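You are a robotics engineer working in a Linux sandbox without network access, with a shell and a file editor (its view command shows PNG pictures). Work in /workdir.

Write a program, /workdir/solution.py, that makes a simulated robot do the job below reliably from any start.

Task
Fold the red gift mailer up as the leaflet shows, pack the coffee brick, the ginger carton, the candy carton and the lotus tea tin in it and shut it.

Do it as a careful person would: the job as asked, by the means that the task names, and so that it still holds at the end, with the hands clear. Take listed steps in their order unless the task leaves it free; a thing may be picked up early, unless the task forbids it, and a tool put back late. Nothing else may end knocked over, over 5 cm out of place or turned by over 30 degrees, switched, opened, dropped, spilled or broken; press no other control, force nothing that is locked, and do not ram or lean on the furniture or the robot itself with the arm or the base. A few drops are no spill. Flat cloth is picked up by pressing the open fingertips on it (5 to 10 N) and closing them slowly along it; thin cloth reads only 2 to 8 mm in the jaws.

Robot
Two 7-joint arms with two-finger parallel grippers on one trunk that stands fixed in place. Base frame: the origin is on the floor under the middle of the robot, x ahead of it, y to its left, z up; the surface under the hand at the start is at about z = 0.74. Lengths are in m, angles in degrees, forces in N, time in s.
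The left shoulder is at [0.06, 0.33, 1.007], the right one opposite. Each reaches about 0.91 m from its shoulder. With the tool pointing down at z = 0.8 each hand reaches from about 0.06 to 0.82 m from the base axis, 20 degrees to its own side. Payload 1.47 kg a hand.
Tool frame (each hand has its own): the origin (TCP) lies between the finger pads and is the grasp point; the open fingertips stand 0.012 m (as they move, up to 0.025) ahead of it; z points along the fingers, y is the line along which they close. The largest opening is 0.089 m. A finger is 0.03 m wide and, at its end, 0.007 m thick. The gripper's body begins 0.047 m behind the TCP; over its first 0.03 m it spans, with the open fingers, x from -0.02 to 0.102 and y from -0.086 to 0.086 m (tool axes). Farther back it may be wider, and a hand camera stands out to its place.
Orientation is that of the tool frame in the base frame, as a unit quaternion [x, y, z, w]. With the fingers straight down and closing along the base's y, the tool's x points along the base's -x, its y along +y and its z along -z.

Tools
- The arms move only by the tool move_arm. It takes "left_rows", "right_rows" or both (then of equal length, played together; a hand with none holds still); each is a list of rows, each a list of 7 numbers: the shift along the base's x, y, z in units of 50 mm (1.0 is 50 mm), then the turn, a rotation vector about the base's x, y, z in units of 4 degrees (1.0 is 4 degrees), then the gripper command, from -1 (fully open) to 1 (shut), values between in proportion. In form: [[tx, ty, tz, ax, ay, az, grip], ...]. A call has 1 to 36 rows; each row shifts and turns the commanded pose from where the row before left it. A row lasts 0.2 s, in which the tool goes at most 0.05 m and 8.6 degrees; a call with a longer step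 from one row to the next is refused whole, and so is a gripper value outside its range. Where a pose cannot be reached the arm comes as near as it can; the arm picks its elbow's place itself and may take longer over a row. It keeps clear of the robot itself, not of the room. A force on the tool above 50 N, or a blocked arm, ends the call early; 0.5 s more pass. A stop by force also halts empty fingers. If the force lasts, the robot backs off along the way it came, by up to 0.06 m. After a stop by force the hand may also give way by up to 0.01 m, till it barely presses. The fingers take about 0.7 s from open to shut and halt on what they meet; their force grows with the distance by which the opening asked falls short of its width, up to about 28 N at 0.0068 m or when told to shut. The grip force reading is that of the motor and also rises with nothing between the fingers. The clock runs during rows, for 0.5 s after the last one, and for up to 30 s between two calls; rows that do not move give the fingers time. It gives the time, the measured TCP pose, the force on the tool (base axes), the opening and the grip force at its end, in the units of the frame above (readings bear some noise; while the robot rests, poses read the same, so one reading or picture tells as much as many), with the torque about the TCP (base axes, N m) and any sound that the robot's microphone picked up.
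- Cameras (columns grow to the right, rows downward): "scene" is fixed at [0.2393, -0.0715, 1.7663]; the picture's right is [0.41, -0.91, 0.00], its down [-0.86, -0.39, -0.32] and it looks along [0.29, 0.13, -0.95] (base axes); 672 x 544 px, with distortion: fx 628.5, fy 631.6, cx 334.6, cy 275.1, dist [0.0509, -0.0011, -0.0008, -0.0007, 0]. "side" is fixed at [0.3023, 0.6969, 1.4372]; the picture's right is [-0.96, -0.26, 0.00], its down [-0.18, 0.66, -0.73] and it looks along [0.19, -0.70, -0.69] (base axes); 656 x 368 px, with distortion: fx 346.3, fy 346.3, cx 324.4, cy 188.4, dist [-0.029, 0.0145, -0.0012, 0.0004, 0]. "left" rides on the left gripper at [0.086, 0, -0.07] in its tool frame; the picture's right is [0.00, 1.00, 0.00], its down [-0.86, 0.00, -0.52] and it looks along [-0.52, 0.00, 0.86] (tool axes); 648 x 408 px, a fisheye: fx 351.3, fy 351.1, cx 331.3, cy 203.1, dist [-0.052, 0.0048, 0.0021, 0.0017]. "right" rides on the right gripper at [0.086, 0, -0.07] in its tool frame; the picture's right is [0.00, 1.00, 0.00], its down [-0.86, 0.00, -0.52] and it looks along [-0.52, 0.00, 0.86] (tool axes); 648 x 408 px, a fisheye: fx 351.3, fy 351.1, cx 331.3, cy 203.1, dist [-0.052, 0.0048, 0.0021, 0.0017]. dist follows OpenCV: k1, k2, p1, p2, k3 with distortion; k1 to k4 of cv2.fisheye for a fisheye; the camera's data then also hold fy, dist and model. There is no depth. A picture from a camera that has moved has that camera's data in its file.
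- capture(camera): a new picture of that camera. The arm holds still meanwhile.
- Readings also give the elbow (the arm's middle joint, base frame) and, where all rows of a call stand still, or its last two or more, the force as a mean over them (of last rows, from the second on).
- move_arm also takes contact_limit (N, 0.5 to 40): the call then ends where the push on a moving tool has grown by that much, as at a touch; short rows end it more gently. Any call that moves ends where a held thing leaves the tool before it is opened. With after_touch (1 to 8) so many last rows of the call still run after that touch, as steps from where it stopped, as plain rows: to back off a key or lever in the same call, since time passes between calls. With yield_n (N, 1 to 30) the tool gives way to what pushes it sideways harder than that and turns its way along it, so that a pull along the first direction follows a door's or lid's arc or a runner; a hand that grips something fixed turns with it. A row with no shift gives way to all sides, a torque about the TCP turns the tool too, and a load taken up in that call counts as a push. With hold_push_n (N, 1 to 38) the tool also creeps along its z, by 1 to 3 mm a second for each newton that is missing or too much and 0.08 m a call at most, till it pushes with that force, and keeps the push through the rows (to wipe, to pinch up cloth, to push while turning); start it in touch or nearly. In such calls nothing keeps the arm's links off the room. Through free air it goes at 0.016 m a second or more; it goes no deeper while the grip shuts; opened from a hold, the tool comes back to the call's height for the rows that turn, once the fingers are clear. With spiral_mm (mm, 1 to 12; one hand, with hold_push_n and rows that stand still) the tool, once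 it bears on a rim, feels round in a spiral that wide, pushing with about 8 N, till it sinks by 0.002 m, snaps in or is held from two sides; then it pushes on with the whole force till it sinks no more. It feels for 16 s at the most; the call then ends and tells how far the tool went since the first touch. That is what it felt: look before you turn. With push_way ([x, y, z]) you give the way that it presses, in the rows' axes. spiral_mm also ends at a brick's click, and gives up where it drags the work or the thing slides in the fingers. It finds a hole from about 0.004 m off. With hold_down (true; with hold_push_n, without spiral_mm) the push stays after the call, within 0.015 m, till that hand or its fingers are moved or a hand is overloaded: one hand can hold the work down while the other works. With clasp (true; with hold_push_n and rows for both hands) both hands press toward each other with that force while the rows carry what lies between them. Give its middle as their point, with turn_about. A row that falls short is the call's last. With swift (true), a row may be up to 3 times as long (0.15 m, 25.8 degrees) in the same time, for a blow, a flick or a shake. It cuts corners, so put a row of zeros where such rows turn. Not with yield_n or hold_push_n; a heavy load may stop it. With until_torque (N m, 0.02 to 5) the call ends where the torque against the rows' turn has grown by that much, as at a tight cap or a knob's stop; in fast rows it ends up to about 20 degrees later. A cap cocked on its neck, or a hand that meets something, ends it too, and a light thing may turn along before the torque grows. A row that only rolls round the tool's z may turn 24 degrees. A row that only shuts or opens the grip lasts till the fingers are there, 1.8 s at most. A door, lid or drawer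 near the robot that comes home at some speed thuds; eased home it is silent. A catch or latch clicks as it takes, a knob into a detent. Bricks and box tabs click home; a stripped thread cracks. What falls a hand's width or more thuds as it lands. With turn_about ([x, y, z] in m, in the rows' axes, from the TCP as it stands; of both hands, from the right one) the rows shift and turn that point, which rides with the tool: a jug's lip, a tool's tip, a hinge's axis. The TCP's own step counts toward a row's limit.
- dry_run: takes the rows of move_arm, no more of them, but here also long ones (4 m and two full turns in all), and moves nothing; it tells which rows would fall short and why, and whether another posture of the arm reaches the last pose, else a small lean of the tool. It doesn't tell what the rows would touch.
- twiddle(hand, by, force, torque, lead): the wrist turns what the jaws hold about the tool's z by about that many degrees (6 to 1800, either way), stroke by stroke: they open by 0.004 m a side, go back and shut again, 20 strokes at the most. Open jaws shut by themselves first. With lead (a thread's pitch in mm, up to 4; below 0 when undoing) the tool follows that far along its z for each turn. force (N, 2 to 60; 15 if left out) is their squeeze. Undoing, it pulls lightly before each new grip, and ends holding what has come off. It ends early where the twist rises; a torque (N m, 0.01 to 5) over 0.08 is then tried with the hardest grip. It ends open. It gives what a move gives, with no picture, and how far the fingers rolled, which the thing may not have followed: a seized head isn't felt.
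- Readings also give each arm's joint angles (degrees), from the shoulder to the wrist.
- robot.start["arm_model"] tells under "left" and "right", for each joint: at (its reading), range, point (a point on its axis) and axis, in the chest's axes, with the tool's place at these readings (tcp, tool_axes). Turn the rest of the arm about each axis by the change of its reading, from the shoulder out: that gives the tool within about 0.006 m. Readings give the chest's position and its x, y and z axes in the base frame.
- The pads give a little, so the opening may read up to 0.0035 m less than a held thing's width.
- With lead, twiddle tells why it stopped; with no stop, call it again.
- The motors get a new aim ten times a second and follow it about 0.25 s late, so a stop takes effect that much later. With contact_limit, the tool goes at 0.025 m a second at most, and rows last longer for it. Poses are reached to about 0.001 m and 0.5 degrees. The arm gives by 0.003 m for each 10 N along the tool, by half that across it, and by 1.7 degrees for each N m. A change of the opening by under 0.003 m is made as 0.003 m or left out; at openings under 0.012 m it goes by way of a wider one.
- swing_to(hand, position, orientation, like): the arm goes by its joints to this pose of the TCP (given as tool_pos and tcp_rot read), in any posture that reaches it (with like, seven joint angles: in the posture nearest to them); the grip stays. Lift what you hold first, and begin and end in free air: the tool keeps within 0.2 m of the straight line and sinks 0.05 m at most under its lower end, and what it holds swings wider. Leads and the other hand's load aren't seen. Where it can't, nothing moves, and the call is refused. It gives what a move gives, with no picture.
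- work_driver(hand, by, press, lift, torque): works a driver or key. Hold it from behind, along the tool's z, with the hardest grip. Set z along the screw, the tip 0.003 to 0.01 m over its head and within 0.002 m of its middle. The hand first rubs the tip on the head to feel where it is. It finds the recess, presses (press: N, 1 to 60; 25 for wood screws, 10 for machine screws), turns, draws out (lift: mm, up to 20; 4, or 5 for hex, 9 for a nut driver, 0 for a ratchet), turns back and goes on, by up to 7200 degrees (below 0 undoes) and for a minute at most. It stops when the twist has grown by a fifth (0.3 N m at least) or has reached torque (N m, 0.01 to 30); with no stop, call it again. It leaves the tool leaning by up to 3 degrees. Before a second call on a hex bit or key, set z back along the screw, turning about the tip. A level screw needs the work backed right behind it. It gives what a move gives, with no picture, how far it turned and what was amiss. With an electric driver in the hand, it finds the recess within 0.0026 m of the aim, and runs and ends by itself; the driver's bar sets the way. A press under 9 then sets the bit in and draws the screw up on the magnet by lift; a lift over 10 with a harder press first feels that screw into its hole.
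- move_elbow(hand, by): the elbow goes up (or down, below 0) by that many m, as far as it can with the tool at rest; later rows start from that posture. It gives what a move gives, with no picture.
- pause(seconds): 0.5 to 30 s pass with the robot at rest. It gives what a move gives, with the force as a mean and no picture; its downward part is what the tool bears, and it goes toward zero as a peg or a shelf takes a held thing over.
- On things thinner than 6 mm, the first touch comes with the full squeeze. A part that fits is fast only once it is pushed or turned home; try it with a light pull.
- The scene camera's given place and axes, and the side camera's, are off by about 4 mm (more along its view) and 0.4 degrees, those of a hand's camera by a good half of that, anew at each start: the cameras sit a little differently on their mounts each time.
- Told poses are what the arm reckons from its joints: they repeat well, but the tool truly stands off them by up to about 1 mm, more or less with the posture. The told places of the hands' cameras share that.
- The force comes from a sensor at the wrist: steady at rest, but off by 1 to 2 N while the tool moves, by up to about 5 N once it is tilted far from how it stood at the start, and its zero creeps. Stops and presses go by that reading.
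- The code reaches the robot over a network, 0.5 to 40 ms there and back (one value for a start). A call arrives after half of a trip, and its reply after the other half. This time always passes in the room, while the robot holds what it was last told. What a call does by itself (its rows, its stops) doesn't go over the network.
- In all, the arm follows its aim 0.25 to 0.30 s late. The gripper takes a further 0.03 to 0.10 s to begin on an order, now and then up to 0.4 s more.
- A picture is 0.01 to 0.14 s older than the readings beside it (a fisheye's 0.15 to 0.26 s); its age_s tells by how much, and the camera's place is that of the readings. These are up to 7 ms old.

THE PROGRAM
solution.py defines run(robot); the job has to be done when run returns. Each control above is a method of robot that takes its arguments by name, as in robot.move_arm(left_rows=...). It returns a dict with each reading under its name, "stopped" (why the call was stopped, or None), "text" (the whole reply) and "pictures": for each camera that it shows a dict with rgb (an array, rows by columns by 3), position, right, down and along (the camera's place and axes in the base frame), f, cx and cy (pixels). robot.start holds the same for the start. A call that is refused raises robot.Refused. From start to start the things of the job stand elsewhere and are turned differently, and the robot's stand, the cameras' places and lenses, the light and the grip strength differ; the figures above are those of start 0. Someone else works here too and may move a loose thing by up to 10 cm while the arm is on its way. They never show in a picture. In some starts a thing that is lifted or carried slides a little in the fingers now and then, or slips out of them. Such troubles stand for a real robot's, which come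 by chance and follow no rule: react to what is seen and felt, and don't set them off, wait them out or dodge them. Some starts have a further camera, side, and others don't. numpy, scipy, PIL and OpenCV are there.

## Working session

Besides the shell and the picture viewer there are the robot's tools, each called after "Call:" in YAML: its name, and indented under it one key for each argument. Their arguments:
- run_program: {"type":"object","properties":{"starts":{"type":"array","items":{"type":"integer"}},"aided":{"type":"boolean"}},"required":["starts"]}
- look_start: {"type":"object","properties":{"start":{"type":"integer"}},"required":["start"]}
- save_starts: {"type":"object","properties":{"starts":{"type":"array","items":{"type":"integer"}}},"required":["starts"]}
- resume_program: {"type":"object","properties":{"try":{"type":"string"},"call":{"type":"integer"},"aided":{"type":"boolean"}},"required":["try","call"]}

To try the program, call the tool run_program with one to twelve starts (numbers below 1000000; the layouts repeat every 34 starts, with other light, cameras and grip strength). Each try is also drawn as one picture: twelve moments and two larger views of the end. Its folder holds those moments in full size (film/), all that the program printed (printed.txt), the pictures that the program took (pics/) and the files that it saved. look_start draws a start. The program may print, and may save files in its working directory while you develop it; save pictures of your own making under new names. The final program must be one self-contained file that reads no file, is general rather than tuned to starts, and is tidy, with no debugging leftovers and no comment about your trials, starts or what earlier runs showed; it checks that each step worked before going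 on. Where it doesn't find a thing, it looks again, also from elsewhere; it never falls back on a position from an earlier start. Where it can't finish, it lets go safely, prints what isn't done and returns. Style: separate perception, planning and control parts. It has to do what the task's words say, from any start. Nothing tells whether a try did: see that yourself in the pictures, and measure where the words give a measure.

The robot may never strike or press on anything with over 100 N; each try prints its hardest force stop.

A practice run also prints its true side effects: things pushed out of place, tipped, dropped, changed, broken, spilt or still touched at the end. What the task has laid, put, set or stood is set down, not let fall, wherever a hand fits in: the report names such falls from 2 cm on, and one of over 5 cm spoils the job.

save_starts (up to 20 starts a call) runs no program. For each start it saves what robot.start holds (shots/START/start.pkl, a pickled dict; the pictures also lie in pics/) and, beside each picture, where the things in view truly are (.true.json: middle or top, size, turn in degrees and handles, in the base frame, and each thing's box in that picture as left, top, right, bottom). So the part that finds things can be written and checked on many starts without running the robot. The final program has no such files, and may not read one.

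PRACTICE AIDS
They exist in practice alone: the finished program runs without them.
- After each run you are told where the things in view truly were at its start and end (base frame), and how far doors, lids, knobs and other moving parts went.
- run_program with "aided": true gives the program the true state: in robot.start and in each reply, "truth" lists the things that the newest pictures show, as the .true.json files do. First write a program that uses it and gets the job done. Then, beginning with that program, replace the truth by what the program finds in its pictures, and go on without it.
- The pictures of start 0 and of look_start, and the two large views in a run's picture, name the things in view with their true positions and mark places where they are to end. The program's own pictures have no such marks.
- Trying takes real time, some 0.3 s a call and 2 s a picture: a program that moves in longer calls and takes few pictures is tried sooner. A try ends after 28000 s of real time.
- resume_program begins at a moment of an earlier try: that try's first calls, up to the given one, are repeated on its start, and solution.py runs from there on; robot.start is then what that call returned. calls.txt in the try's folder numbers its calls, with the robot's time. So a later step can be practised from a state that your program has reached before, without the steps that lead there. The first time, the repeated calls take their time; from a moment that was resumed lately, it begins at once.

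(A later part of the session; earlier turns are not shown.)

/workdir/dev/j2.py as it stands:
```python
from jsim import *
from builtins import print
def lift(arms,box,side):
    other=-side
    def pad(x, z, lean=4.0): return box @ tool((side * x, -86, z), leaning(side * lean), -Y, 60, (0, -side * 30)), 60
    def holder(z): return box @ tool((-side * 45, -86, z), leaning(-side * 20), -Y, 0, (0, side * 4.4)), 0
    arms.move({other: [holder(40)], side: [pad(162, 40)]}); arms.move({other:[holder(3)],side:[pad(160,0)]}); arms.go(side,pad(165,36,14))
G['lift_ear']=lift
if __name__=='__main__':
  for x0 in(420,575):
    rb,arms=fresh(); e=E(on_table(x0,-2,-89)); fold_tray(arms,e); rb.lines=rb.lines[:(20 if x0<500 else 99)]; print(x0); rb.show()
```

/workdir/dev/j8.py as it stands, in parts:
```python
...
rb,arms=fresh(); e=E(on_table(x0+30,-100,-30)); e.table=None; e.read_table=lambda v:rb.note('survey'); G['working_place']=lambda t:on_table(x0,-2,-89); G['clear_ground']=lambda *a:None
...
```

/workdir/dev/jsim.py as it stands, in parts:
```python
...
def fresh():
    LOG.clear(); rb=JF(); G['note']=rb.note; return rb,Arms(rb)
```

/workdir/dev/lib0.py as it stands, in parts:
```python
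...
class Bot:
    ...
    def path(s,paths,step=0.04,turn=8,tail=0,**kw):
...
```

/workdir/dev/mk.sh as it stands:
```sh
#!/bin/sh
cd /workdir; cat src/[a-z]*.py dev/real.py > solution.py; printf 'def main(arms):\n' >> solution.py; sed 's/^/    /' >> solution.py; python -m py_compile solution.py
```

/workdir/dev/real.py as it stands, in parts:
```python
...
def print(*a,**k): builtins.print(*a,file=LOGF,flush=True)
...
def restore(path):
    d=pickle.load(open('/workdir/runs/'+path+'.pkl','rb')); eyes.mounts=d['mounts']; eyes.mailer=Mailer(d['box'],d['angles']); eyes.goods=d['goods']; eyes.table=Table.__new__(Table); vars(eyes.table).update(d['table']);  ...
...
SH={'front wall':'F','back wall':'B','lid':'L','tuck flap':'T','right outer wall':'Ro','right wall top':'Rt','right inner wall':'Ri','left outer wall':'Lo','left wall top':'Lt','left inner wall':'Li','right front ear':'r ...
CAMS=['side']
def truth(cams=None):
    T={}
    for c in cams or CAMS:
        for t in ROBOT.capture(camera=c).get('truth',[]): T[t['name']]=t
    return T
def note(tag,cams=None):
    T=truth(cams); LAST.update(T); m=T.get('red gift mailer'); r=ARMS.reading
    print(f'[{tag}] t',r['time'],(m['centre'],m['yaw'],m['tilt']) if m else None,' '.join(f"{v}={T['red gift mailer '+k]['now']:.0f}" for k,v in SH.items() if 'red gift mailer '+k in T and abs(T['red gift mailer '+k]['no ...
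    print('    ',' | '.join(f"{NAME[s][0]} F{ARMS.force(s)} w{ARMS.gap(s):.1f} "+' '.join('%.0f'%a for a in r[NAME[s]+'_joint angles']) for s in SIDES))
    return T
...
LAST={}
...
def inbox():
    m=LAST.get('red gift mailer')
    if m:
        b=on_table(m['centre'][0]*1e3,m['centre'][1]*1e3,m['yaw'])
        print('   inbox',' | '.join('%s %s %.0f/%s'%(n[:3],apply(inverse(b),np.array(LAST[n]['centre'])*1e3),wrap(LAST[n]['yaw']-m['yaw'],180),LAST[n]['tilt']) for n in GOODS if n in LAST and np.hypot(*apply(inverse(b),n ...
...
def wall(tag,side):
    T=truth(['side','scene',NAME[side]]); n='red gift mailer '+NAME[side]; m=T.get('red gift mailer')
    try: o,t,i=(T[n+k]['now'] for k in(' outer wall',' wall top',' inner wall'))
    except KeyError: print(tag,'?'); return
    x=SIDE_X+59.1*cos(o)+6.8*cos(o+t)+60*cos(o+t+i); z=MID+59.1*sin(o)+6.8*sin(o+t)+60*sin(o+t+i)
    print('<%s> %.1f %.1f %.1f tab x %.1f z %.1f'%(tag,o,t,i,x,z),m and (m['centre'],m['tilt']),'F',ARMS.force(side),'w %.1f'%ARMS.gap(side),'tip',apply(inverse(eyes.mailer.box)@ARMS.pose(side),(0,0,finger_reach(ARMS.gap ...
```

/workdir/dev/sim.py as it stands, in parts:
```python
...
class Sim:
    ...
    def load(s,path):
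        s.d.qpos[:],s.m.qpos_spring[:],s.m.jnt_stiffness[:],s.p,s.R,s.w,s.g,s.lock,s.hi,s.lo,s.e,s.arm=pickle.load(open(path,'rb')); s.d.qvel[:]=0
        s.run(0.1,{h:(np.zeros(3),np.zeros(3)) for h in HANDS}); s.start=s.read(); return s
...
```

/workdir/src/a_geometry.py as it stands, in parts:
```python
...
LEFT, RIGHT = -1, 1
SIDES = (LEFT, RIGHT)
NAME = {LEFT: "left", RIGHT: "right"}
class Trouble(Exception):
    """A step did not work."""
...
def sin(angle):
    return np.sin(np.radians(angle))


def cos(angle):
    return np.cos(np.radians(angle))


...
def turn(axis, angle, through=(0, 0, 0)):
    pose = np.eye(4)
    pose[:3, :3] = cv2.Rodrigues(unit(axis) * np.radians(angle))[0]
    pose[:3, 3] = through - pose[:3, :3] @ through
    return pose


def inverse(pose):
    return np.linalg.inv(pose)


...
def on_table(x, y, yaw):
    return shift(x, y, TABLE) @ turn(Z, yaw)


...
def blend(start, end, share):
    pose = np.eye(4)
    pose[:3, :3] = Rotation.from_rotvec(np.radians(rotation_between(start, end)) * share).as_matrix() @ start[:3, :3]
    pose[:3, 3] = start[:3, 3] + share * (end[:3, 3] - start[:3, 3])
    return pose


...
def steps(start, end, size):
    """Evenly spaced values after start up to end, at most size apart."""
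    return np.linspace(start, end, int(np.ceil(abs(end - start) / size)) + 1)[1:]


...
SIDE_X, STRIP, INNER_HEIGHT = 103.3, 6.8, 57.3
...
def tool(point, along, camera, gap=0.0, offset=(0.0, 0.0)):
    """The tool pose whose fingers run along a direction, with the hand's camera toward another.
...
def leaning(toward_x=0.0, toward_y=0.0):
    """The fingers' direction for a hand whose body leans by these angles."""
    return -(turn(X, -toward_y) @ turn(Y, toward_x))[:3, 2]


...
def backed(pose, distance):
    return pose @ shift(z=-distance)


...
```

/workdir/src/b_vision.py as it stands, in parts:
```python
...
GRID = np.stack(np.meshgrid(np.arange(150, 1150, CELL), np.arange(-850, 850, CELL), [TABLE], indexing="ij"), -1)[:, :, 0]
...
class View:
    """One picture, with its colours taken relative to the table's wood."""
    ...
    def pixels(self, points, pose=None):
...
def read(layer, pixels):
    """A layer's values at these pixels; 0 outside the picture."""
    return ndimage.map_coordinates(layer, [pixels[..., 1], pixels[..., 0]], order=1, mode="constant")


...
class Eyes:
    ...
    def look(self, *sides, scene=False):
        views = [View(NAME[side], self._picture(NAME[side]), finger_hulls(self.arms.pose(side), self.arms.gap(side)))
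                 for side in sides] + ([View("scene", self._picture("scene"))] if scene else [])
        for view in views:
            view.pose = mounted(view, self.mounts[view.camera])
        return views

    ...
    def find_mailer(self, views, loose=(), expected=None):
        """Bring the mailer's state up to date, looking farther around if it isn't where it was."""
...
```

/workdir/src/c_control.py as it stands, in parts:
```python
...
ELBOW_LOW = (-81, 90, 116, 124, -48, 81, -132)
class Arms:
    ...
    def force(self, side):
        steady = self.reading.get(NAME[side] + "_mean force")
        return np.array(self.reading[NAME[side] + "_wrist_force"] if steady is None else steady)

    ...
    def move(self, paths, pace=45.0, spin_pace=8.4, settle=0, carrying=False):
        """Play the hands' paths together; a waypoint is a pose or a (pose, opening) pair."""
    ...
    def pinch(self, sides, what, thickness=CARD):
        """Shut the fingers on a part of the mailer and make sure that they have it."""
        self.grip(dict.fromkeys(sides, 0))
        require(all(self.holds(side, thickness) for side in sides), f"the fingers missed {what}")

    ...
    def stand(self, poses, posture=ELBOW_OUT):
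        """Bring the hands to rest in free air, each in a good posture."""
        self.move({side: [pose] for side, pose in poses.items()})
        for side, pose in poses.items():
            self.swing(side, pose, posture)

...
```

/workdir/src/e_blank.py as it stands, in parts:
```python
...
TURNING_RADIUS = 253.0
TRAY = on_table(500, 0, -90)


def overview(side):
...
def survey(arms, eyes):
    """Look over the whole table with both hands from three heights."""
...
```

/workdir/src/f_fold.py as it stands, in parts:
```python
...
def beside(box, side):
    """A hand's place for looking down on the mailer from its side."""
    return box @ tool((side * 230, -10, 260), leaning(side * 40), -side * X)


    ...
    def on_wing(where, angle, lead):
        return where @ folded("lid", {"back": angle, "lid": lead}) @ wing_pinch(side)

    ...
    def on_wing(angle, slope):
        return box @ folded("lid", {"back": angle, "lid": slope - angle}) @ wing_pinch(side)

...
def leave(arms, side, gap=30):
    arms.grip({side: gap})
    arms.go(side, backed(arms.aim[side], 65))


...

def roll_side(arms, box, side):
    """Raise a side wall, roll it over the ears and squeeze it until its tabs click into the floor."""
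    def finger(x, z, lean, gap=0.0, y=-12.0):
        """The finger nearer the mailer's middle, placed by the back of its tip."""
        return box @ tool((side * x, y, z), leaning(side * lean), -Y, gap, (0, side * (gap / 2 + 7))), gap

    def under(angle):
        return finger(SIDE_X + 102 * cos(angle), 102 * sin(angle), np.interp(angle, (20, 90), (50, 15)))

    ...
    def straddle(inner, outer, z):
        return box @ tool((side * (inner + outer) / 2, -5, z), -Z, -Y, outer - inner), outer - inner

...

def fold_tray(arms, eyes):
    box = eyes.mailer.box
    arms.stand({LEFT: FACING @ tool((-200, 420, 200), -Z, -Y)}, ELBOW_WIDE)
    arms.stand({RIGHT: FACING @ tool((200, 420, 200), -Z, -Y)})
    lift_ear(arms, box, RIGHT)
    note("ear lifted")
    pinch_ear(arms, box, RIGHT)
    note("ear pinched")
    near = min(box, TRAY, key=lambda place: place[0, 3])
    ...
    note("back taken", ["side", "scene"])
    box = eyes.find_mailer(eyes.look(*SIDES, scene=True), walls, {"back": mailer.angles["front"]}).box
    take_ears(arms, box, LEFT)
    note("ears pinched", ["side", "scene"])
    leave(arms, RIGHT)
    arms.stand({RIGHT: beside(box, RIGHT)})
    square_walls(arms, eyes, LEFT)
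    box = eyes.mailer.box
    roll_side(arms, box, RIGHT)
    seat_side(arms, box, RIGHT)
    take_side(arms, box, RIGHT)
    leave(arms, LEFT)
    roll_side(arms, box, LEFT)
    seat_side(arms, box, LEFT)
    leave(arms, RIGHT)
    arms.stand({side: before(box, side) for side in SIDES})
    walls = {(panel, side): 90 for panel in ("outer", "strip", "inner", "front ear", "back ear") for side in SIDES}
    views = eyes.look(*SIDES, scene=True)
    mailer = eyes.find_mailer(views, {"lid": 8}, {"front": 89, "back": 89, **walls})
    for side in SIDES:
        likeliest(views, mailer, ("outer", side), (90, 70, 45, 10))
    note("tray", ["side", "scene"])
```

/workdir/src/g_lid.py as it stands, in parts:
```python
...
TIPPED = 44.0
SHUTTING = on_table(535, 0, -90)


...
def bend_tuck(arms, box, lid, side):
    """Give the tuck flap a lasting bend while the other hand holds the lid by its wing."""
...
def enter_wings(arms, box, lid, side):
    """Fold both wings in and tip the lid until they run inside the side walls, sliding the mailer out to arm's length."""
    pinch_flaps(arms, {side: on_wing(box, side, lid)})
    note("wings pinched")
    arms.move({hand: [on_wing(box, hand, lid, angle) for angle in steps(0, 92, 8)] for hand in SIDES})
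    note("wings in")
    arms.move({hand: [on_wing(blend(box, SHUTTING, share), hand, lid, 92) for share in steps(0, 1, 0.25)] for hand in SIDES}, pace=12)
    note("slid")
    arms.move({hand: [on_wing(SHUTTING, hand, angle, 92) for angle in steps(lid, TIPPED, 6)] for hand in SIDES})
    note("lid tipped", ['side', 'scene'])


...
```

```bash
cd /workdir && python - <<'EOF'
import re
s=open('dev/real.py').read()
s=s.replace("""    print('    ',' | '.join(f"{NAME[s][0]} F""","""    INBOX and inbox()
    print('    ',' | '.join(f"{NAME[s][0]} F""")
s=s.replace("CAMS=['side']","CAMS=['side']; INBOX=False")
s=s.replace("T=truth(cams); LAST.update(T)","T=truth(['side','scene','left','right'] if INBOX else cams); LAST.update(T)")
open('dev/real.py','w').write(s)
EOF
sh dev/mk.sh <<'EOF'
global INBOX; INBOX=True
restore('061_start60/packed'); note('begin')
box = eyes.mailer.box
arms.stand({side: beside(box, side) for side in SIDES}, ELBOW_LOW)
mailer = eyes.find_mailer(eyes.look(*SIDES, scene=True), {"lid": 6, "tuck": 6, ("wing", LEFT): 6, ("wing", RIGHT): 6})
box, lid = mailer.box, mailer.angles["lid"]
bend_tuck(arms, box, lid, RIGHT)
enter_wings(arms, box, lid, RIGHT)
EOF
sed -n 420,428p runs/061_start60/calls.txt; grep -n inbox runs/061_start6[01]/log.txt runs/061_start46/log.txt | cut -c1-230
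```

```text
420 504.7 s move_arm
421 504.7 s capture
422 504.7 s capture
423 504.8 s capture
424 504.8 s capture
425 508.0 s move_arm
426 510.8 s move_arm
427 511.6 s swing_to
428 512.6 s swing_to
runs/061_start60/log.txt:144:   inbox cof [-36. -25.  16.] 0/0
runs/061_start60/log.txt:162:   inbox cof [-35. -25.  16.] 0/0 | can [ 47. -18.  14.] -1/0
runs/061_start60/log.txt:177:   inbox cof [-35. -25.  16.] 0/0 | gin [38. 29. 15.] 0/0 | can [ 47. -18.  14.] -1/0
runs/061_start60/log.txt:192:   inbox cof [-35. -25.  16.] 0/0 | gin [38. 29. 15.] 0/0 | can [ 47. -18.  14.] -1/0 | lot [-47.  29.  16.] 79/0
runs/061_start61/log.txt:139:   inbox cof [-35.1 -26.2  16. ] 0/0
runs/061_start61/log.txt:154:   inbox cof [-35.1 -25.2  16. ] 0/0 | can [ 44.6 -17.5  14. ] 0/0
runs/061_start61/log.txt:169:   inbox cof [-35.1 -25.2  16. ] 0/0 | gin [37.  29.3 15. ] 0/0 | can [ 44.6 -17.5  14. ] 0/0
runs/061_start61/log.txt:184:   inbox cof [-35.1 -26.2  16. ] 0/0 | gin [37.  28.3 15. ] 0/0 | can [ 44.6 -17.5  14. ] 0/0 | lot [-49.1  29.3  16. ] -85/0
runs/061_start46/log.txt:149:   inbox cof [-35. -26.  16.] 0/0
runs/061_start46/log.txt:164:   inbox cof [-35. -27.  16.] 0/0 | can [ 47. -18.  14.] 0/0
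runs/061_start46/log.txt:179:   inbox cof [-35. -27.  16.] 0/0 | gin [37. 30. 15.] 0/0 | can [ 47. -18.  14.] 0/0
runs/061_start46/log.txt:194:   inbox cof [-34. -26.  16.] 0/0 | gin [38. 30. 15.] 0/0 | can [ 47. -18.  14.] 0/0 | lot [-47.  29.  16.] 64/0
```

Call:
resume_program:
  try: "061_start60"
  call: 425
  aided: true

```text
start 60: the program ran to its end; ended at 568 s after 63 calls; force stops 0; side effects: tet box right dust is still touched; tet box left dust is still touched; picture: runs/064_start60/film.png
truly, at the start (base frame, m): red gift mailer middle [0.474, -0.003, 0.741], turned -99.0 degrees; coffee brick middle [0.633, 0.233, 0.753], turned 140.0 degrees; red gift mailer inside top [0.478, -0.004, 0.743], turned -99.0 degrees; ginger carton middle [0.449, 0.36, 0.752], turned -1.0 degrees; candy carton middle [0.482, -0.33, 0.751], turned 157.0 degrees; lotus tea tin middle [0.461, -0.424, 0.753], turned 109.0 degrees; red gift mailer left front ear middle [0.407, 0.136, 0.741], turned to -0.0 degrees (shut 90.0, open 0.0); red gift mailer left wall top middle [0.5, 0.16, 0.741], turned to 0.0 degrees (shut 90.0, open 0.0); red gift mailer left outer wall middle [0.495, 0.128, 0.741], turned to -0.0 degrees (shut 90.0, open 0.0); red gift mailer left inner wall middle [0.506, 0.192, 0.741], turned to 0.0 degrees (shut 90.0, open 0.0); red gift mailer left back ear middle [0.582, 0.107, 0.741], turned to 0.0 degrees (shut 90.0, open 0.0); red gift mailer front wall middle [0.385, 0.011, 0.741], turned to 0.0 degrees (shut 90.0, open 0.0); red gift mailer right inner wall middle [0.442, -0.199, 0.741], turned to 0.0 degrees (shut 90.0, open 0.0); red gift mailer right wall top middle [0.447, -0.167, 0.741], turned to 0.0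 degrees (shut 90.0, open 0.0); red gift mailer right outer wall middle [0.453, -0.135, 0.741], turned to -0.0 degrees (shut 90.0, open 0.0); red gift mailer right front ear middle [0.366, -0.114, 0.741], turned to -0.0 degrees (shut 90.0, open 0.0)
truly, at the end (base frame, m): red gift mailer middle [0.538, 0.001, 0.741], turned -90.0 degrees; coffee brick middle [0.511, 0.036, 0.756], turned 90.0 degrees; candy carton middle [0.518, -0.046, 0.754], turned 89.0 degrees; red gift mailer right lid wing middle [0.54, -0.091, 0.83], turned to 91.6 degrees (shut 90.0, open 0.0); red gift mailer left lid wing middle [0.542, 0.092, 0.83], turned to 92.1 degrees (shut 90.0, open 0.0); red gift mailer right wall top middle [0.538, -0.1, 0.8], turned to 92.4 degrees (shut 90.0, open 0.0); red gift mailer left wall top middle [0.539, 0.101, 0.8], turned to 92.8 degrees (shut 90.0, open 0.0); red gift mailer left inner wall middle [0.539, 0.097, 0.771], turned to 86.5 degrees (shut 90.0, open 0.0); red gift mailer right inner wall middle [0.538, -0.096, 0.771], turned to 86.9 degrees (shut 90.0, open 0.0); red gift mailer left outer wall middle [0.539, 0.104, 0.771], turned to 89.5 degrees (shut 90.0, open 0.0); red gift mailer right outer wall middle [0.538, -0.103, 0.771], turned to 89.5 degrees (shut 90.0, open 0.0); red gift mailer lid middle [0.558, 0.0, 0.844], turned to 41.4 degrees (shut 90.0, open 0.0); red gift mailer tuck flap middle [0.493, 0.001, 0.88], turned to 63.8 degrees (shut 90.0, open 0.0); red gift mailer front wall middle [0.478, 0.001, 0.771], turned to 89.5 degrees (shut 90.0, open 0.0); red gift mailer back wall middle [0.598, 0.0, 0.771], turned to 91.3 degrees (shut 90.0, open 0.0); leaflet middle [0.901, -0.068, 0.873], turned -98.0 degrees
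truly, parts that move: red gift mailer left front ear turns from 90 (shut) to 0 (open) degrees: -0 at the start, -6.7 to 156.3 on the way, 89.5 at the end; red gift mailer left wall top turns from 90 (shut) to 0 (open) degrees: 0 at the start, 0 to 98.2 on the way, 92.8 at the end; red gift mailer left outer wall turns from 90 (shut) to 0 (open) degrees: -0 at the start, -0.1 to 90.5 on the way, 89.5 at the end; red gift mailer left inner wall turns from 90 (shut) to 0 (open) degrees: 0 at the start, 0 to 107.4 on the way, 86.5 at the end; red gift mailer left back ear turns from 90 (shut) to 0 (open) degrees: 0 at the start, -1.1 to 153.8 on the way, 89.5 at the end; red gift mailer front wall turns from 90 (shut) to 0 (open) degrees: 0 at the start, 0 to 139.5 on the way, 89.5 at the end; red gift mailer right inner wall turns from 90 (shut) to 0 (open) degrees: 0 at the start, 0 to 109.7 on the way, 86.9 at the end; red gift mailer right wall top turns from 90 (shut) to 0 (open) degrees: 0 at the start, 0 to 98.2 on the way, 92.4 at the end
```

```bash
cd /workdir; grep -v '^     l F' runs/064_start60/log.txt | cut -c1-200
```

```text
[begin] t 508.0 ([0.487, 0.006, 0.741], -90.0, 0) L=-9 Ro=90 Rt=92 Ri=87 Lo=90 Lt=93 Li=86 rf=90 lf=90
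   inbox cof [-35. -25.  16.] 0/0 | gin [38. 29. 15.] 0/0 | can [ 47. -18.  14.] -1/0 | lot [-47.  29.  16.] 79/0
   see mailer [487.4   6.  -90.1] err [ 0.4 -0.  -0.1] L=-9(?) T=1(-0) lw=2(0) rw=2(1) n 473 0.95
[tuck pinched] t 531.4 ([0.487, 0.006, 0.741], -91.0, 0) B=89 L=-10 Rt=92 Lo=90 Lt=93 Li=86 lf=90 lb=90
   inbox cof [-34.6 -24.6  16. ] 1/0 | gin [38.5 30.7 15. ] 0/0 | can [ 47.3 -16.2  14. ] 0/0 | lot [-47.5  29.2  16. ] 80/0
[tuck over] t 539.4 ([0.489, 0.005, 0.741], -90.0, 0) L=-9 T=111 Ro=90 Rt=92 Ri=87 Lo=90 Lt=93 Li=86 rb=90
   inbox cof [-36. -25.  16.] 0/0 | gin [38. 29. 15.] 0/0 | can [ 47. -18.  14.] -1/0 | lot [-48.  30.  16.] 79/0
[tuck left] t 555.8 ([0.489, 0.006, 0.741], -90.0, 0) F=89 B=90 L=-10 T=64 Rt=92 Lo=90 Lt=93 Li=86 lf=90
   inbox cof [-35. -25.  16.] 0/0 | gin [38. 30. 15.] 0/0 | can [ 47. -18.  14.] -1/0 | lot [-47.  30.  16.] 79/0
[wings pinched] t 559.8 ([0.489, 0.006, 0.742], -90.0, 0) L=-10 T=64 Ro=90 Rt=92 Ri=87 Lo=90 Lt=93 Li=86
   inbox cof [-35. -25.  16.] 0/0 | gin [38. 29. 15.] 0/0 | can [ 47. -18.  14.] -1/0 | lot [-47.  29.  16.] 79/0
[wings in] t 562.9 ([0.487, 0.008, 0.741], -91.0, 0) F=89 B=90 L=-11 T=64 Ro=90 Rt=92 Ri=87 Lo=90 Lt=93 Li=86 rw=91 lw=93
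   inbox cof [-34.6 -24.6  16. ] 0/0 | gin [38.5 29.7 15. ] 0/0 | can [ 47.3 -17.2  14. ] 0/0 | lot [-47.5  30.2  16. ] 79/0
[slid] t 565.2 ([0.534, 0.001, 0.742], -91.0, 0) F=89 B=89 L=-10 T=64 Ro=90 Rt=92 Ri=87 Lo=90 Lt=93 Li=86 rw=91 lw=93
   inbox cof [-35.5 -26.6  16. ] 0/0 | can [ 46.3 -18.2  14. ] 0/0 | lot [-48.5  28.2  16. ] 79/0
[lid tipped] t 567.6 ([0.538, 0.001, 0.741], -90.0, 0) F=90 B=91 L=41 T=64 Ro=90 Rt=92 Ri=87 Lo=90 Lt=93 Li=86 rw=92 lw=92
   inbox cof [-35. -27.  16.] 0/0 | can [ 47. -20.  14.] -1/0 | lot [-47.  30.  16.] 79/0
```

```bash
cd /workdir && ls runs/061_start60; ls runs/061_start60/pics | tail -40 | tr '\n' ' '; sed -n '425,$p' runs/061_start60/calls.txt | tr '\n' ';' | sed 's/ s / /g; s/move_arm/m/g; s/capture/c/g'
```

```text
calls.txt
film
film.png
laid.pkl
log.txt
packed.pkl
pics
printed.txt
solution.py
survey.pkl
tray.pkl
507_side.json 507_side.png 510_side.json 510_side.png 511_scene.json 511_scene.png 513_side.json 513_side.png 514_scene.json 514_scene.png 516_side.json 516_side.png 517_scene.json 517_scene.png 519_side.json 519_side.png 520_scene.json 520_scene.png 522_side.json 522_side.png 523_scene.json 523_scene.png 527_side.json 527_side.png 528_scene.json 528_scene.png 530_side.json 530_side.png 531_scene.json 531_scene.png 533_left.json 533_left.png 534_right.json 534_right.png 535_scene.json 535_scene.png 536_side.json 536_side.png 537_scene.json 537_scene.png 425 508.0 m;426 510.8 m;427 511.6 swing_to;428 512.6 swing_to;429 512.6 c;430 512.6 c;431 512.7 c;432 515.1 m;433 516.3 m;434 518.5 m;435 521.4 m;436 524.8 swing_to;437 528.2 m;438 529.2 m;439 530.4 m;440 531.7 m;441 531.7 c;442 535.1 m;443 539.6 pause;444 539.6 c;445 541.4 m;446 542.8 m;447 543.8 m;448 544.7 m;449 547.7 m;450 550.5 swing_to;451 553.4 m;452 554.3 swing_to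;453 554.3 c;454 556.5 m;455 558.5 m;456 559.9 m;457 559.9 c;458 562.8 m;459 562.9 c;460 564.2 m;461 564.2 c;462 566.6 m;463 566.6 c;464 566.7 c;465 567.9 m;466 571.0 m;467 573.4 m;468 574.7 m;469 574.7 c;470 574.8 c;471 575.9 m;472 579.1 m;473 582.0 m;474 582.0 c;475 583.8 m;476 585.1 m;477 585.1 c;478 585.1 c;479 587.7 m;480 587.7 c;481 587.8 c;482 589.3 m;483 589.4 c;484 589.4 c;485 591.4 m;486 591.4 c;487 591.4 c;488 593.1 m;489 593.1 c;490 593.1 c;491 594.1 m;492 595.5 m;493 600.1 pause;494 600.1 c;495 600.1 c;496 600.9 m;497 600.9 c;498 600.9 c;499 606.9 m;500 606.9 c;501 607.0 c;502 607.0 c;503 607.2 c;504 607.2 c;
```

```bash
cd /workdir && python - <<'EOF'
import glob,json,cv2,numpy as np
fs=sorted(glob.glob('runs/061_start60/pics/*_scene.png'))[-12:]
print([f[-13:] for f in fs])
ims=[cv2.imread(f) for f in fs]
print(json.load(open(fs[-1][:-4]+'.json')).keys(), ims[0].shape)
import sys; sys.path.insert(0,'dev')
import kin
J=json.load(open(fs[-1][:-4]+'.json')); J['rgb']=ims[0][...,::-1]
v=kin.View('scene',J); c=v.pixels(np.array([[520,0,770.]]))[0].astype(int); print(c)
out=[cv2.resize(i[c[1]-75:c[1]+75,c[0]-90:c[0]+90],None,fx=2.2,fy=2.2,interpolation=cv2.INTER_CUBIC) for i in ims]
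cv2.imwrite('view/c.png',np.vstack([np.hstack(out[i:i+4]) for i in (0,4,8)]))
EOF
```

```text
['463_scene.png', '497_scene.png', '503_scene.png', '511_scene.png', '514_scene.png', '517_scene.png', '520_scene.png', '523_scene.png', '528_scene.png', '531_scene.png', '535_scene.png', '537_scene.png']
dict_keys(['position', 'right', 'down', 'along', 'f', 'cx', 'cy', 'fy', 'dist', 'model', 'age_s']) (544, 672, 3)
[386 258]
```

View /workdir/view/c.png

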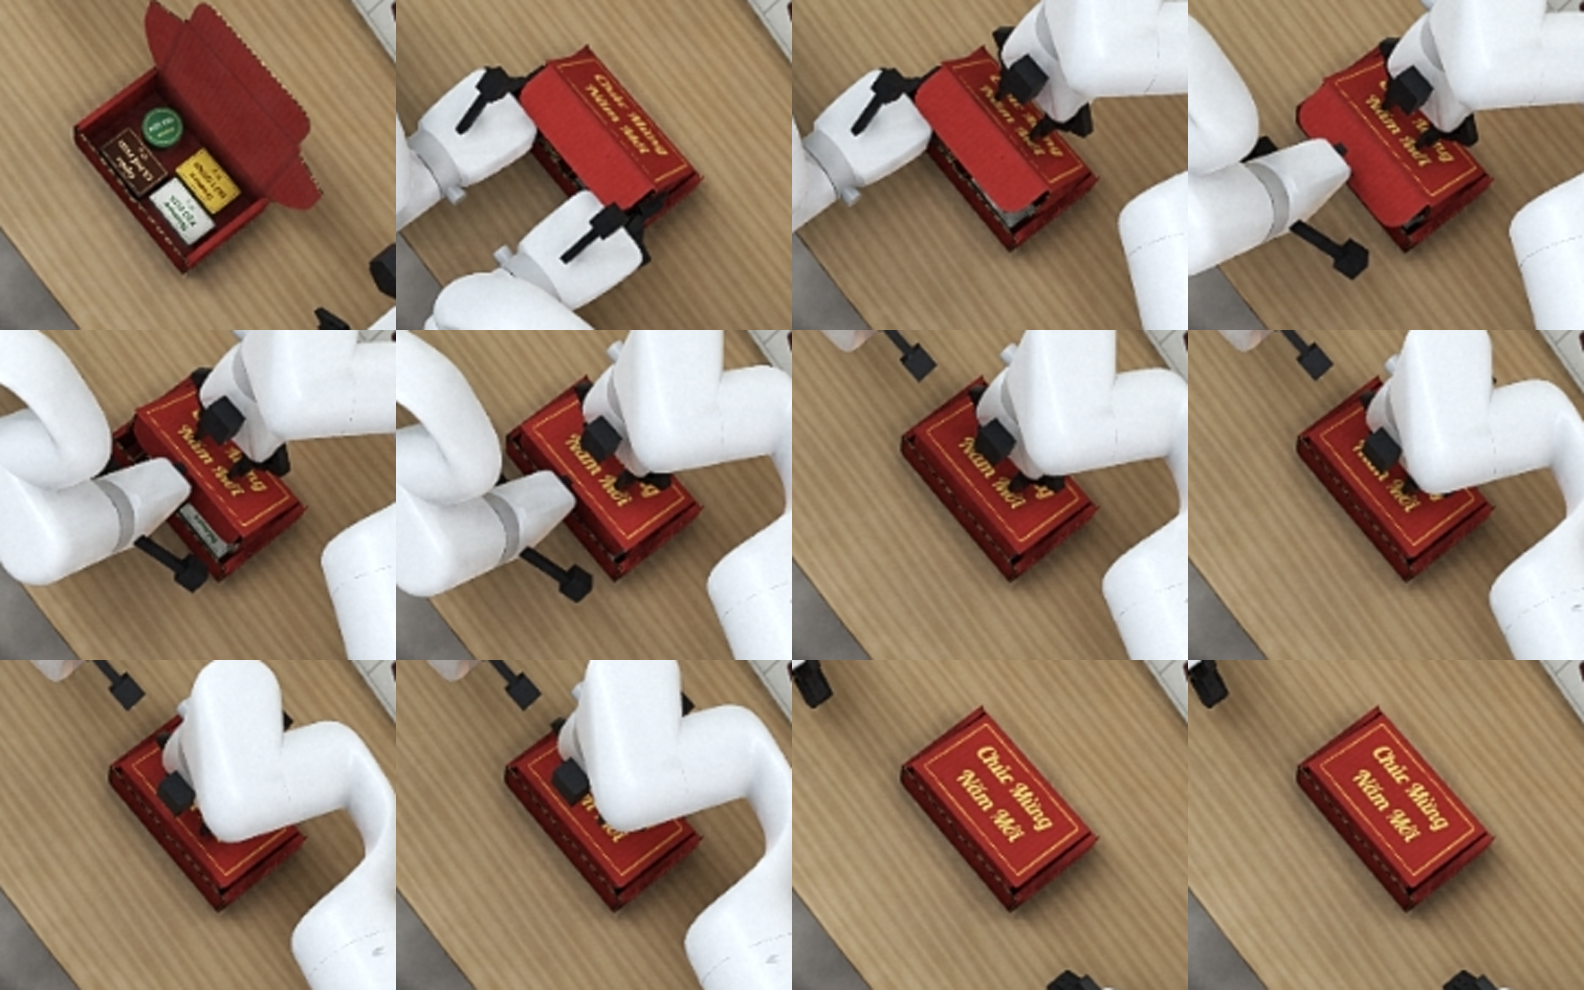

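```bash
cd /workdir && cat dev/j8.py; cat dev/jsim.py | head -70; python - <<'EOF'
import glob,json
S={}
for f in glob.glob('shots/*/pics/*.true.json'):
    T=json.load(open(f)); T=T if isinstance(T,list) else T.get('things',T)
    for t in T:
        if t['name']=='leaflet': S[int(f.split('/')[1])]=(round(t['centre'][0]*1e3),round(t['centre'][1]*1e3),t['yaw'])
print(sorted(S.values()), t)
EOF
```

```text
from j2 import *
x0,t=map(float,sys.argv[1:3]); G['TRAY']=on_table(t,0,-90)
Arms.holds=lambda *a:True; G['likeliest']=lambda v,m,p,a:a[0]; G['inhand']=G['inbox']=lambda *a:None
rb,arms=fresh(); e=E(on_table(x0+30,-100,-30)); e.table=None; e.read_table=lambda v:rb.note('survey'); G['working_place']=lambda t:on_table(x0,-2,-89); G['clear_ground']=lambda *a:None
e.goods={n:on_table(x,y,-90) for n,(x,y) in zip(SLOTS,((390,305),(465,-400),(575,305),(560,-470)))}; e.find_goods=lambda *a:True; G['leaflet_clearance']=lambda *a:100
lay_blank(arms,e)
fold_tray(arms,e); e.mailer=Mailer(on_table(t-11,0,-90),{'lid':-11})
for n in SLOTS: pack(arms,e,n)
shut_mailer(arms,e); rb.note('end'); rb.show(flags=len(sys.argv)>3)
"""Stand-in robot with joints (pseudo-inverse IK)."""
import sys,re; sys.path.insert(0,'/workdir/dev')
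from kin import *
import kin, arm
G=kin.__dict__; G['report']=lambda *a:None; G['LAST']={}; G['print']=lambda *a,**k:None
A={h:arm.Arm(h) for h in('left','right')}
def err(a,q,P):
    t,Q,Pt,Ax=a.fk(q); e=np.r_[P[:3,3]/1e3-t,0.3*cv2.Rodrigues(P[:3,:3]@Q.T)[0][:,0]]
    return e,np.r_[np.cross(Ax,t-Pt).T,0.3*Ax.T],Pt
def solve(a,q,P,n=3,pull=None):
    q=np.array(q,float)
    for k in range(n):
        e,J,_=err(a,q,P); m=np.minimum(q-a.rg[:,0],a.rg[:,1]-q); w=np.ones(7)
        for r in range(2):
            Ji=w[:,None]*J.T@np.linalg.inv((J*w)@J.T+1e-4*np.eye(6)); dq=Ji@e
            out=np.sign(dq)==np.sign(q-a.rg.mean(1)); w=np.where(out,np.clip(m/15,0.01,1),1)
        if pull is not None and k<n-4: dq+=(np.eye(7)-Ji@J)@np.radians(pull-q)*0.5
        q=np.clip(q+np.degrees(np.clip(dq,-.3,.3)),*a.rg.T)
    return q
def seg(p,q,r,s):
    u=np.linspace(0,1,7)[:,None]; return np.linalg.norm((p+(q-p)*u)[:,None]-(r+(s-r)*u)[None],axis=2).min()
class JF(Fake):
    class Refused(Exception): pass
    def __init__(s):
        Fake.__init__(s); s.q={h:solve(A[h],(60,-30,-30,122,-15,78,-147),s.P[h],20) for h in s.P}; s.reset(); s.lines=[]; s.hist=[]; s.start=s.read()
    def read(s):
        r=Fake.read(s)
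        for h in s.P:
            if hasattr(s,'q'): r[h+'_joint angles']=list(s.q[h])
            if s.w[h]>25: r[h+'_grip_width']+=0.005
            if s.w[h]<1: r[h+'_grip_width']=0.003
        return r
    def reset(s): s.tr={h:[] for h in s.P}; s.near=999
    def track(s,h,P0,P1):
        for f in(.5,1): s.q[h]=solve(A[h],s.q[h],blend(P0,P1,f))
        s.log(h)
    def log(s,h):
        e,J,Pt=err(A[h],s.q[h],s.P[h]); s.tr[h].append([*s.q[h],np.linalg.norm(e)*1e3,min(Pt[3,2],Pt[4,2],Pt[6,2])*1e3-740,np.linalg.svd(J,compute_uv=False)[-1]*1e3])
    def move_arm(s,**k):
        n=len(LOG); prev=dict(s.P); Fake.move_arm(s,**k)
        for e in LOG[n:]:
            for h in s.P:
                if h+'_rows' in k and apart(prev[h],e[h][0])>.01:
                    keep=s.P[h]; s.P[h]=e[h][0]; s.track(h,prev[h],e[h][0]); s.P[h]=keep
                prev[h]=e[h][0]
            s.hist.append({h:(s.q[h].copy(),*e[h]) for h in s.P})
        return s.read()
    def swing_to(s,hand,position,orientation,like):
        import post
        P0=s.P[hand]; Fake.swing_to(s,hand,position,orientation,like); P=s.P[hand]; q0=s.q[hand]; a=A[hand]
        q=post.bsolve(a,np.array(like)+np.random.default_rng(0).normal(0,1,(40,7))*(25,25,25,15,25,15,25),P,20); e=post.berr(a,q,P)[0]; q=q[np.linalg.norm(e,axis=1)<5e-4]
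        q=q[np.argmin(np.linalg.norm(q-like,axis=1))]; q=solve(a,q,P,12,np.array(like)); s.q[hand]=q
        t,Q,_,_=post.bfk(a,np.linspace(q0,q,21)); t*=1e3; H=np.einsum('nij,kj->nki',Q,hull(s.w[hand]))+t[:,None]
        s.lines.append(('swing',hand,99,99,999,0,f"   swing {hand[0]} {q0.round().astype(int)} -> {q.round().astype(int)} off line {np.linalg.norm(t-np.linspace(t[0],t[-1],21),axis=1).max():.0f} hand x {H[...,0].min():.0f}..{H[...,0].max():.0f} |y|>{np.abs(H[...,1]).min():.0f} z>{H[...,2].min()-740:.0f}",''))
        s.log(hand); return s.read()
    def note(s,tag,*a):
        for h,t in s.tr.items():
            if t:
                t=np.array(t); lo,hi=t.min(0),t.max(0); m=np.minimum(lo[:7]-A[h].rg[:,0],A[h].rg[:,1]-hi[:7])
                flag=(' LIMIT%d'%(np.argmin(m)+1) if m.min()<10 else '')+(' SHORT %.0f'%hi[7] if hi[7]>2 else '')+(' LOW %.0f'%lo[8] if lo[8]<110 else '')+(' SING' if lo[9]<25 else '')
                s.lines.append((tag,h,m.min(),lo[9],lo[8],hi[7],f'{tag:14s} {h[0]} '+' '.join((f'{a:.0f}..{b:.0f}' if b-a>2 else f'{a:.0f}').rjust(10) for a,b in zip(lo[:7],hi[:7]))+' s%3.0f'%lo[9]+flag,flag))
        s.reset()
    def show(s,only=None,flags=False):
        for l in s.lines:
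            if (not only or l[1]==only) and (l[7] or not flags): __import__('builtins').print(l[6])
class E:
    def __init__(s,box): s.mailer=Mailer(box); s.goods={}
    def look(s,*a,**k): return []
    def find_mailer(s,v,loose=(),expected=None):
        s.mailer=Mailer(s.mailer.box,{**s.mailer.angles,**(expected or {})}); return s.mailer
[] {'name': 'red gift mailer right front ear', 'centre': [0.334, -0.086, 0.741], 'handles': [[0.337, -0.107, 0.741]], 'moves': 'turns', 'axis': [-1.0, 0.05, 0.0], 'pivot': [0.333, -0.059, 0.741], 'now': -0.0, 'shut_open': [90.0, 0.0], 'box': [67, 12, 123, 73]}
```

```bash
cd /workdir/dev && python - <<'EOF'
import pickle,glob,sys,numpy as np
import kin
out=[]
for f in sorted(glob.glob('/workdir/runs/*/laid.pkl')):
    d=pickle.load(open(f,'rb')); t=d['table']; c=kin.GRID[t['leaflet']]
    if len(c): out.append((int(c[:,0].min()),int(c[np.argmin(c[:,0]),1]),int(c[:,1].min()),int(c[:,1].max()),int(d['box'][0,3]),f.split('/')[3][4:]))
for o in sorted(set(out))[:14]: print(o)
EOF
(python j8.py 440 500 | grep -v swing | grep -E 'gate|over |put|tuck|wings|slid|lid|presser|end' | cut -c1-140 > /tmp/a500.txt &) ; python j8.py 440 546 | grep -v swing | grep -E 'gate|over |put|tuck|wings|slid|lid|presser|end'| cut -c1-140 > /tmp/a546.txt; sleep 5; cat /tmp/a546.txt | head -50
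```

```text
(740, 230, -150, 290, 420, 'start58')
(745, -215, -260, 180, 421, 'start50')
(745, -45, -460, 20, 421, 'start46')
(770, 190, -215, 215, 432, 'start63')
(785, -250, -315, 150, 431, 'start60')
(795, -200, -255, 200, 426, 'start57')
(805, -250, -320, 140, 431, 'start66')
(835, 90, -325, 135, 425, 'start49')
(850, 150, -380, 215, 524, 'start61')
(850, 270, -120, 350, 475, 'start62')
(900, -185, -205, 220, 524, 'start52')
(950, 225, -175, 255, 526, 'start54')Traceback (most recent call last):
  File "/workdir/dev/j8.py", line 7, in <module>
    fold_tray(arms,e); e.mailer=Mailer(on_table(t-11,0,-90),{'lid':-11})
    ~~~~~~~~~^^^^^^^^
  File "<string>", line 1467, in fold_tray
  File "<string>", line 1393, in roll_side
NameError: name 'wall' is not defined. Did you mean: 'all'?
Traceback (most recent call last):
  File "/workdir/dev/j8.py", line 7, in <module>
    fold_tray(arms,e); e.mailer=Mailer(on_table(t-11,0,-90),{'lid':-11})
    ~~~~~~~~~^^^^^^^^
  File "<string>", line 1467, in fold_tray
  File "<string>", line 1393, in roll_side
NameError: name 'wall' is not defined. Did you mean: 'all'?
```

```bash
cd /workdir && python - <<'EOF'
s=open('src/f_fold.py').read()
a=s.index('def roll_side('); b=s.index('def fold_tray(')
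new='''def straddle(box, side, inner, outer, z):
    """The fingers astride a side wall, with their pads this far from the mailer's middle."""
    return box @ tool((side * (inner + outer) / 2, -5, z), -Z, -Y, outer - inner), outer - inner


def roll_side(arms, box, side):
    """Tilt the mailer to get a finger under a side wall, raise the wall and roll it over the ears."""
    def finger(x, z, lean, gap=0.0, y=-12.0):
        """The finger nearer the mailer's middle, placed by the back of its tip."""
        return box @ tool((side * x, y, z), leaning(side * lean), -Y, gap, (0, side * (gap / 2 + 7))), gap

    def under(angle):
        return finger(SIDE_X + 102 * cos(angle), 102 * sin(angle), np.interp(angle, (20, 90), (50, 15)))

    def over(angle):
        lean, gap = np.interp(angle, (0, 70), (15, 0)), np.interp(angle, (10, 70), (0, 56))
        return finger(SIDE_X - 4 - 43 * sin(angle), 62 + 43 * cos(angle), lean, gap, -5)

    def tilted(angle):
        return box @ turn(Y, -side * angle, -side * SIDE_X * X) @ inverse(box) @ holding

    other = -side
    holding = arms.aim[other]
    arms.move({other: [tilted(3), tilted(9)], side: [finger(260, 90, 35), finger(255, 25, 50)]})
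    arms.go(side, finger(245, 16, 50), finger(208, 16, 50), pace=20)
    note("under")
    arms.move({other: [tilted(a) for a in (6, 3, 1, 0)], side: [under(a) for a in (16, 24, 30, 36)]})
    arms.go(side, *map(under, steps(36, 90, 8)), *map(over, steps(0, 90, 10)))
    note("over")


def regather_side(arms, box, side):
    """Get the fingers round a side wall that has sprung part way open, and stand it up."""
    def swung(angle):
        pose, gap = straddle(box, side, 63, 119, 62)
        return box @ turn(Y, side * angle, side * SIDE_X * X) @ inverse(box) @ pose, gap

    arms.go(side, straddle(box, side, 80, 136, 110), (backed(swung(45)[0], 45), 56))
    arms.go(side, *map(swung, (45, 30, 15, 0)), pace=15)


def latch_side(arms, box, side):
    """Draw the inner wall down and stroke it until its two tabs click into the floor; tells whether they did."""
    def go(*places, **options):
        arms.go(side, *(straddle(box, side, *place) for place in places), **options)

    clicks = arms.clicks + 2
    go((63, 119, 52), (65, 109, 48), (68, 108, 36), (73, 108, 20), (76, 108, 6), pace=8)
    go((80, 106, 6), (84, 105.5, 6), (88, 105, 7), (92, 105, 8), settle=1)
    wall("nearly", side)
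    for inner in (98, 100, 96):
        go((94, 107, 10), (inner, inner + 13, 10), pace=2, settle=2)
        go((inner, inner + 13, 4), pace=2, settle=2)
        wall("stroked", side)
        if arms.clicks >= clicks:
            break
    go((86, 114, 5), settle=1)
    go((86, 114, 78))
    seat_side(arms, box, side)
    wall("seated", side)
    return arms.clicks >= clicks


def seat_side(arms, box, side):
    """Press on a rolled wall's top until its tabs are home."""
    def tip(z):
        return box @ tool((side * 99, -5, z), -Z, -Y), 0

    arms.go(side, tip(78), tip(70), settle=2)
    free, z = arms.force(side), 62
    while (arms.force(side) - free)[2] < 22 and z > 44:
        z -= 3
        arms.go(side, tip(z), pace=4, settle=1)
    arms.go(side, tip(78))


def fold_side(arms, box, side):
    roll_side(arms, box, side)
    for _ in range(3):
        if latch_side(arms, box, side):
            return
        regather_side(arms, box, side)
    raise Trouble("the tabs of a side wall did not click home")


def on_side(box, side, z=32):
    return box @ tool((side * 100, -5, z), -Z, -Y, 9)


def take_side(arms, box, side):
    """Pinch a finished side wall from above."""
    arms.go(side, (on_side(box, side, 78), 30), settle=1)
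    arms.go(side, on_side(box, side), pace=25)
    arms.pinch([side], "a side wall", 9)


'''
s=s[:a]+new+s[b:]
s=s.replace('''    roll_side(arms, box, RIGHT)
    seat_side(arms, box, RIGHT)
    take_side(arms, box, RIGHT)
    leave(arms, LEFT)
    roll_side(arms, box, LEFT)
    seat_side(arms, box, LEFT)
    leave(arms, RIGHT)
''','''    fold_side(arms, box, RIGHT)
    take_side(arms, box, RIGHT)
    leave(arms, LEFT)
    fold_side(arms, box, LEFT)
    box = eyes.mailer.box = PACKING
    arms.go(RIGHT, on_side(box, RIGHT), pace=15, settle=1)
    leave(arms, RIGHT)
''')
open('src/f_fold.py','w').write(s)
s=open('src/e_blank.py').read()
s=s.replace('TRAY = on_table(500, 0, -90)\n','TRAY = on_table(500, 0, -90)\nPACKING = on_table(535, 0, -90)\n')
open('src/e_blank.py','w').write(s)
s=open('src/g_lid.py').read()
s=s.replace('SHUTTING = on_table(535, 0, -90)\n','')
s=s.replace('''    arms.move({hand: [on_wing(blend(box, SHUTTING, share), hand, lid, 92) for share in steps(0, 1, 0.25)] for hand in SIDES}, pace=12)
    note("slid")
''','').replace('SHUTTING','box').replace("    eyes.mailer.box = box\n","").replace(", sliding the mailer out to arm's length","")
open('src/g_lid.py','w').write(s)
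s=open('dev/j8.py').read()
s=s.replace("G['inhand']=G['inbox']=","G['inhand']=G['inbox']=G['wall']=").replace("on_table(t-11,0,-90),{'lid':-11}","G['PACKING'],{'lid':-11}")
s=s.replace("rb,arms=fresh()","_l=G['latch_side']; G['latch_side']=lambda *a:_l(*a) or True\nrb,arms=fresh()")
open('dev/j8.py','w').write(s)
EOF
cd dev; python j8.py 440 500 | grep -v swing | sed -n '/^tray/,$p' | cut -c1-130
```

```text
tray           l   -86..-41     68..83    84..118   118..130   -80..-43     77..89 -132..-104 s136
tray           r   -86..-39     68..87    88..120   107..130   -80..-43     77..93 -132..-106 s130
gripped coffee brick l  -106..-84     51..68    89..114   128..160   -94..-45     61..80 -128..-108 s115
gate coffee brick l  -104..-79     64..67    90..100   140..160   -89..-84         63 -121..-118 s116
over coffee brick l   -81..-31     59..63     79..96   116..140   -81..-76     66..70  -120..-96 s129
put coffee brick l   -69..-29     58..67     75..95   106..124   -85..-44     55..78  -100..-46 s117
gripped candy carton l   -79..-69     66..82   100..118   118..128   -53..-40     59..88  -124..-45 s127
gripped candy carton r   -97..-84     49..66    80..114   128..136   -66..-45     56..80  -128..-55 s121
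gate candy carton r   -94..-72     46..50     84..88   132..136   -63..-57     58..61   -58..-42 s120
over candy carton r   -75..-25     44..51     69..90   107..132   -55..-51     61..67   -43..-24 s111
put candy carton r   -69..-23     47..65     65..94   106..124   -59..-42     53..68   -47..-22 s108
gripped ginger carton l   -84..-68     56..80    78..117   123..129   -86..-54     60..90 -130..-103 s129
gripped ginger carton r   -80..-70     64..80    99..117   119..128   -52..-38     58..87  -124..-47 s126
gate ginger carton l   -79..-69     60..65     81..90   123..140   -83..-80         61 -128..-118 s132
over ginger carton l   -82..-13     57..65     72..96    94..140   -79..-74     63..72 -121..-102 s112
put ginger carton l   -69..-11     60..68     69..94    93..124   -81..-42     54..79  -104..-47 s106
gripped lotus tea tin l   -80..-70     64..81    99..117   118..128   -52..-39     58..87  -124..-46 s126
gripped lotus tea tin r   -87..-78     53..78    74..116   119..129   -80..-54     63..89  -121..-83 s124
gate lotus tea tin r   -83..-79     54..58     76..90   119..140   -80..-75     60..66  -119..-84 s127
over lotus tea tin r   -82..-10     54..63     71..96    93..140   -77..-72     61..72 -121..-102 s110
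put lotus tea tin r    -70..-9     59..66     68..94    92..124   -79..-39     52..78  -104..-49 s105
tuck pinched   l   -82..-48     69..90    95..116    87..126   -54..-32     70..86  -118..-45 s103
tuck pinched   r    -82..-8      3..88     8..117    67..129    -51..67    56..104   -125..70 s 76
tuck over      r    -15..-9     22..32     15..20    99..123    69..106     61..75    -77..58 s118
tuck left      r   -79..-13      3..90    10..115    97..126   -53..106     61..94    -67..33 s100
wings pinched  r   -69..-48     86..90    95..109    87..109   -54..-50     75..82   -47..-45 s103
wings in       l   -59..-42     51..89     85..94    99..123   -88..-57     48..69    -35..83 s115
wings in       r   -59..-42     51..89     85..94    99..123   -88..-57     48..69    -35..83 s115
lid tipped     l   -46..-18     41..49     59..85   124..147  -150..-93    59..100    90..147 s100
lid tipped     r   -46..-18     41..49     59..85   124..147  -150..-93    59..100    90..147 s100
presser on     r    -65..-4     33..64    61..103    61..161  -148..-49    67..107    49..152 s 64
turned         l   -69..-17     33..61    61..107   125..161  -148..-71    67..107   -20..152 s 67
lid half       l   -69..-32     42..59    92..110   136..151   -98..-84         69     -9..25 s111
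lid half       r        -12         64         75     75..79        -52         87         59 s 85
tuck pushed    l   -31..-27     43..46     81..90   132..135  -104..-98         67         24 s114
tuck in        l        -26         46         78        132       -107         67     25..28 s126
tuck in        r   -16..-12         63         75     79..89   -57..-53     80..86     61..65 s 90
guide off      l   -72..-25     42..54    82..106   133..152  -105..-72     60..69    -22..30 s106
pressed        r        -18         61         74     90..96   -62..-58     73..78     66..70 s104
pressed front  r   -21..-18         59     75..78    94..102   -62..-59     71..76     68..73 s107
shut           r        -22     56..58     78..81         99   -59..-57     75..78         70 s109
end            l   -93..-73    56..105    92..118   128..139   -72..-54     68..89  -136..-26 s135
end            r   -93..-24    55..115    83..122   101..138   -75..-58     79..98   -134..63 s111 LIMIT2
```

```bash
cd /workdir && cat > dev/p1.py <<'EOF'
import sys; sys.path.insert(0,'dev')
from kin import *; import kin, sv
G=kin.__dict__
def looks(s,run='061'):
    R=sv.survey(s,run); out=[]
    for o in R:
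        if out and abs(o['t']-out[-1][-1]['t'])<0.25 and o['cam'] not in [p['cam'] for p in out[-1]]: out[-1].append(o)
        else: out.append([o])
    return out
if __name__=='__main__':
    L=looks(int(sys.argv[1]))
    for i,l in enumerate(L): print(i,l[0]['t'],[(o['cam'],o['hands'][{'left':-1,'right':1}.get(o['cam'],1)][:3,3].round().tolist()) for o in l if o['cam']!='scene'],len(l))
EOF
python dev/p1.py 60 | tail -22
```

```text
17 325.7 [('left', [485.0, 102.0, 779.0]), ('right', [476.0, -243.0, 1020.0])] 3
18 385.8 [('left', [396.0, 232.0, 993.0]), ('right', [396.0, -226.0, 992.0])] 3
19 391.1 [('left', [587.0, 303.0, 843.0])] 1
20 398.7 [('left', [438.0, 274.0, 810.0]), ('right', [396.0, -226.0, 993.0])] 3
21 402.1 [('left', [460.0, 39.0, 801.0])] 1
22 411.5 [('left', [473.0, 148.0, 931.0]), ('right', [396.0, -226.0, 993.0])] 3
23 420.6 [('right', [391.0, -320.0, 851.0])] 1
24 426.1 [('right', [390.0, -320.0, 851.0])] 1
25 427.4 [('right', [436.0, -292.0, 851.0])] 1
26 434.6 [('right', [438.0, -266.0, 818.0]), ('left', [398.0, 234.0, 992.0])] 3
27 438.0 [('right', [470.0, -42.0, 809.0])] 1
28 445.7 [('left', [398.0, 234.0, 992.0]), ('right', [472.0, -140.0, 931.0])] 3
29 453.9 [('left', [385.0, 343.0, 845.0])] 1
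30 461.4 [('left', [439.0, 275.0, 812.0]), ('right', [396.0, -224.0, 993.0])] 3
31 465.5 [('left', [513.0, -33.0, 804.0])] 1
32 474.8 [('left', [474.0, 150.0, 930.0]), ('right', [396.0, -224.0, 993.0])] 3
33 483.3 [('right', [461.0, -419.0, 850.0])] 1
34 491.3 [('right', [438.0, -264.0, 817.0]), ('left', [400.0, 236.0, 992.0])] 3
35 495.4 [('right', [512.0, 52.0, 808.0])] 1
36 504.7 [('left', [399.0, 236.0, 993.0]), ('right', [472.0, -139.0, 930.0])] 3
37 512.6 [('left', [479.0, 250.0, 1019.0]), ('right', [476.0, -241.0, 1019.0])] 3
38 606.9 [('left', [445.0, 236.0, 840.0]), ('right', [444.0, -235.0, 837.0])] 3
```

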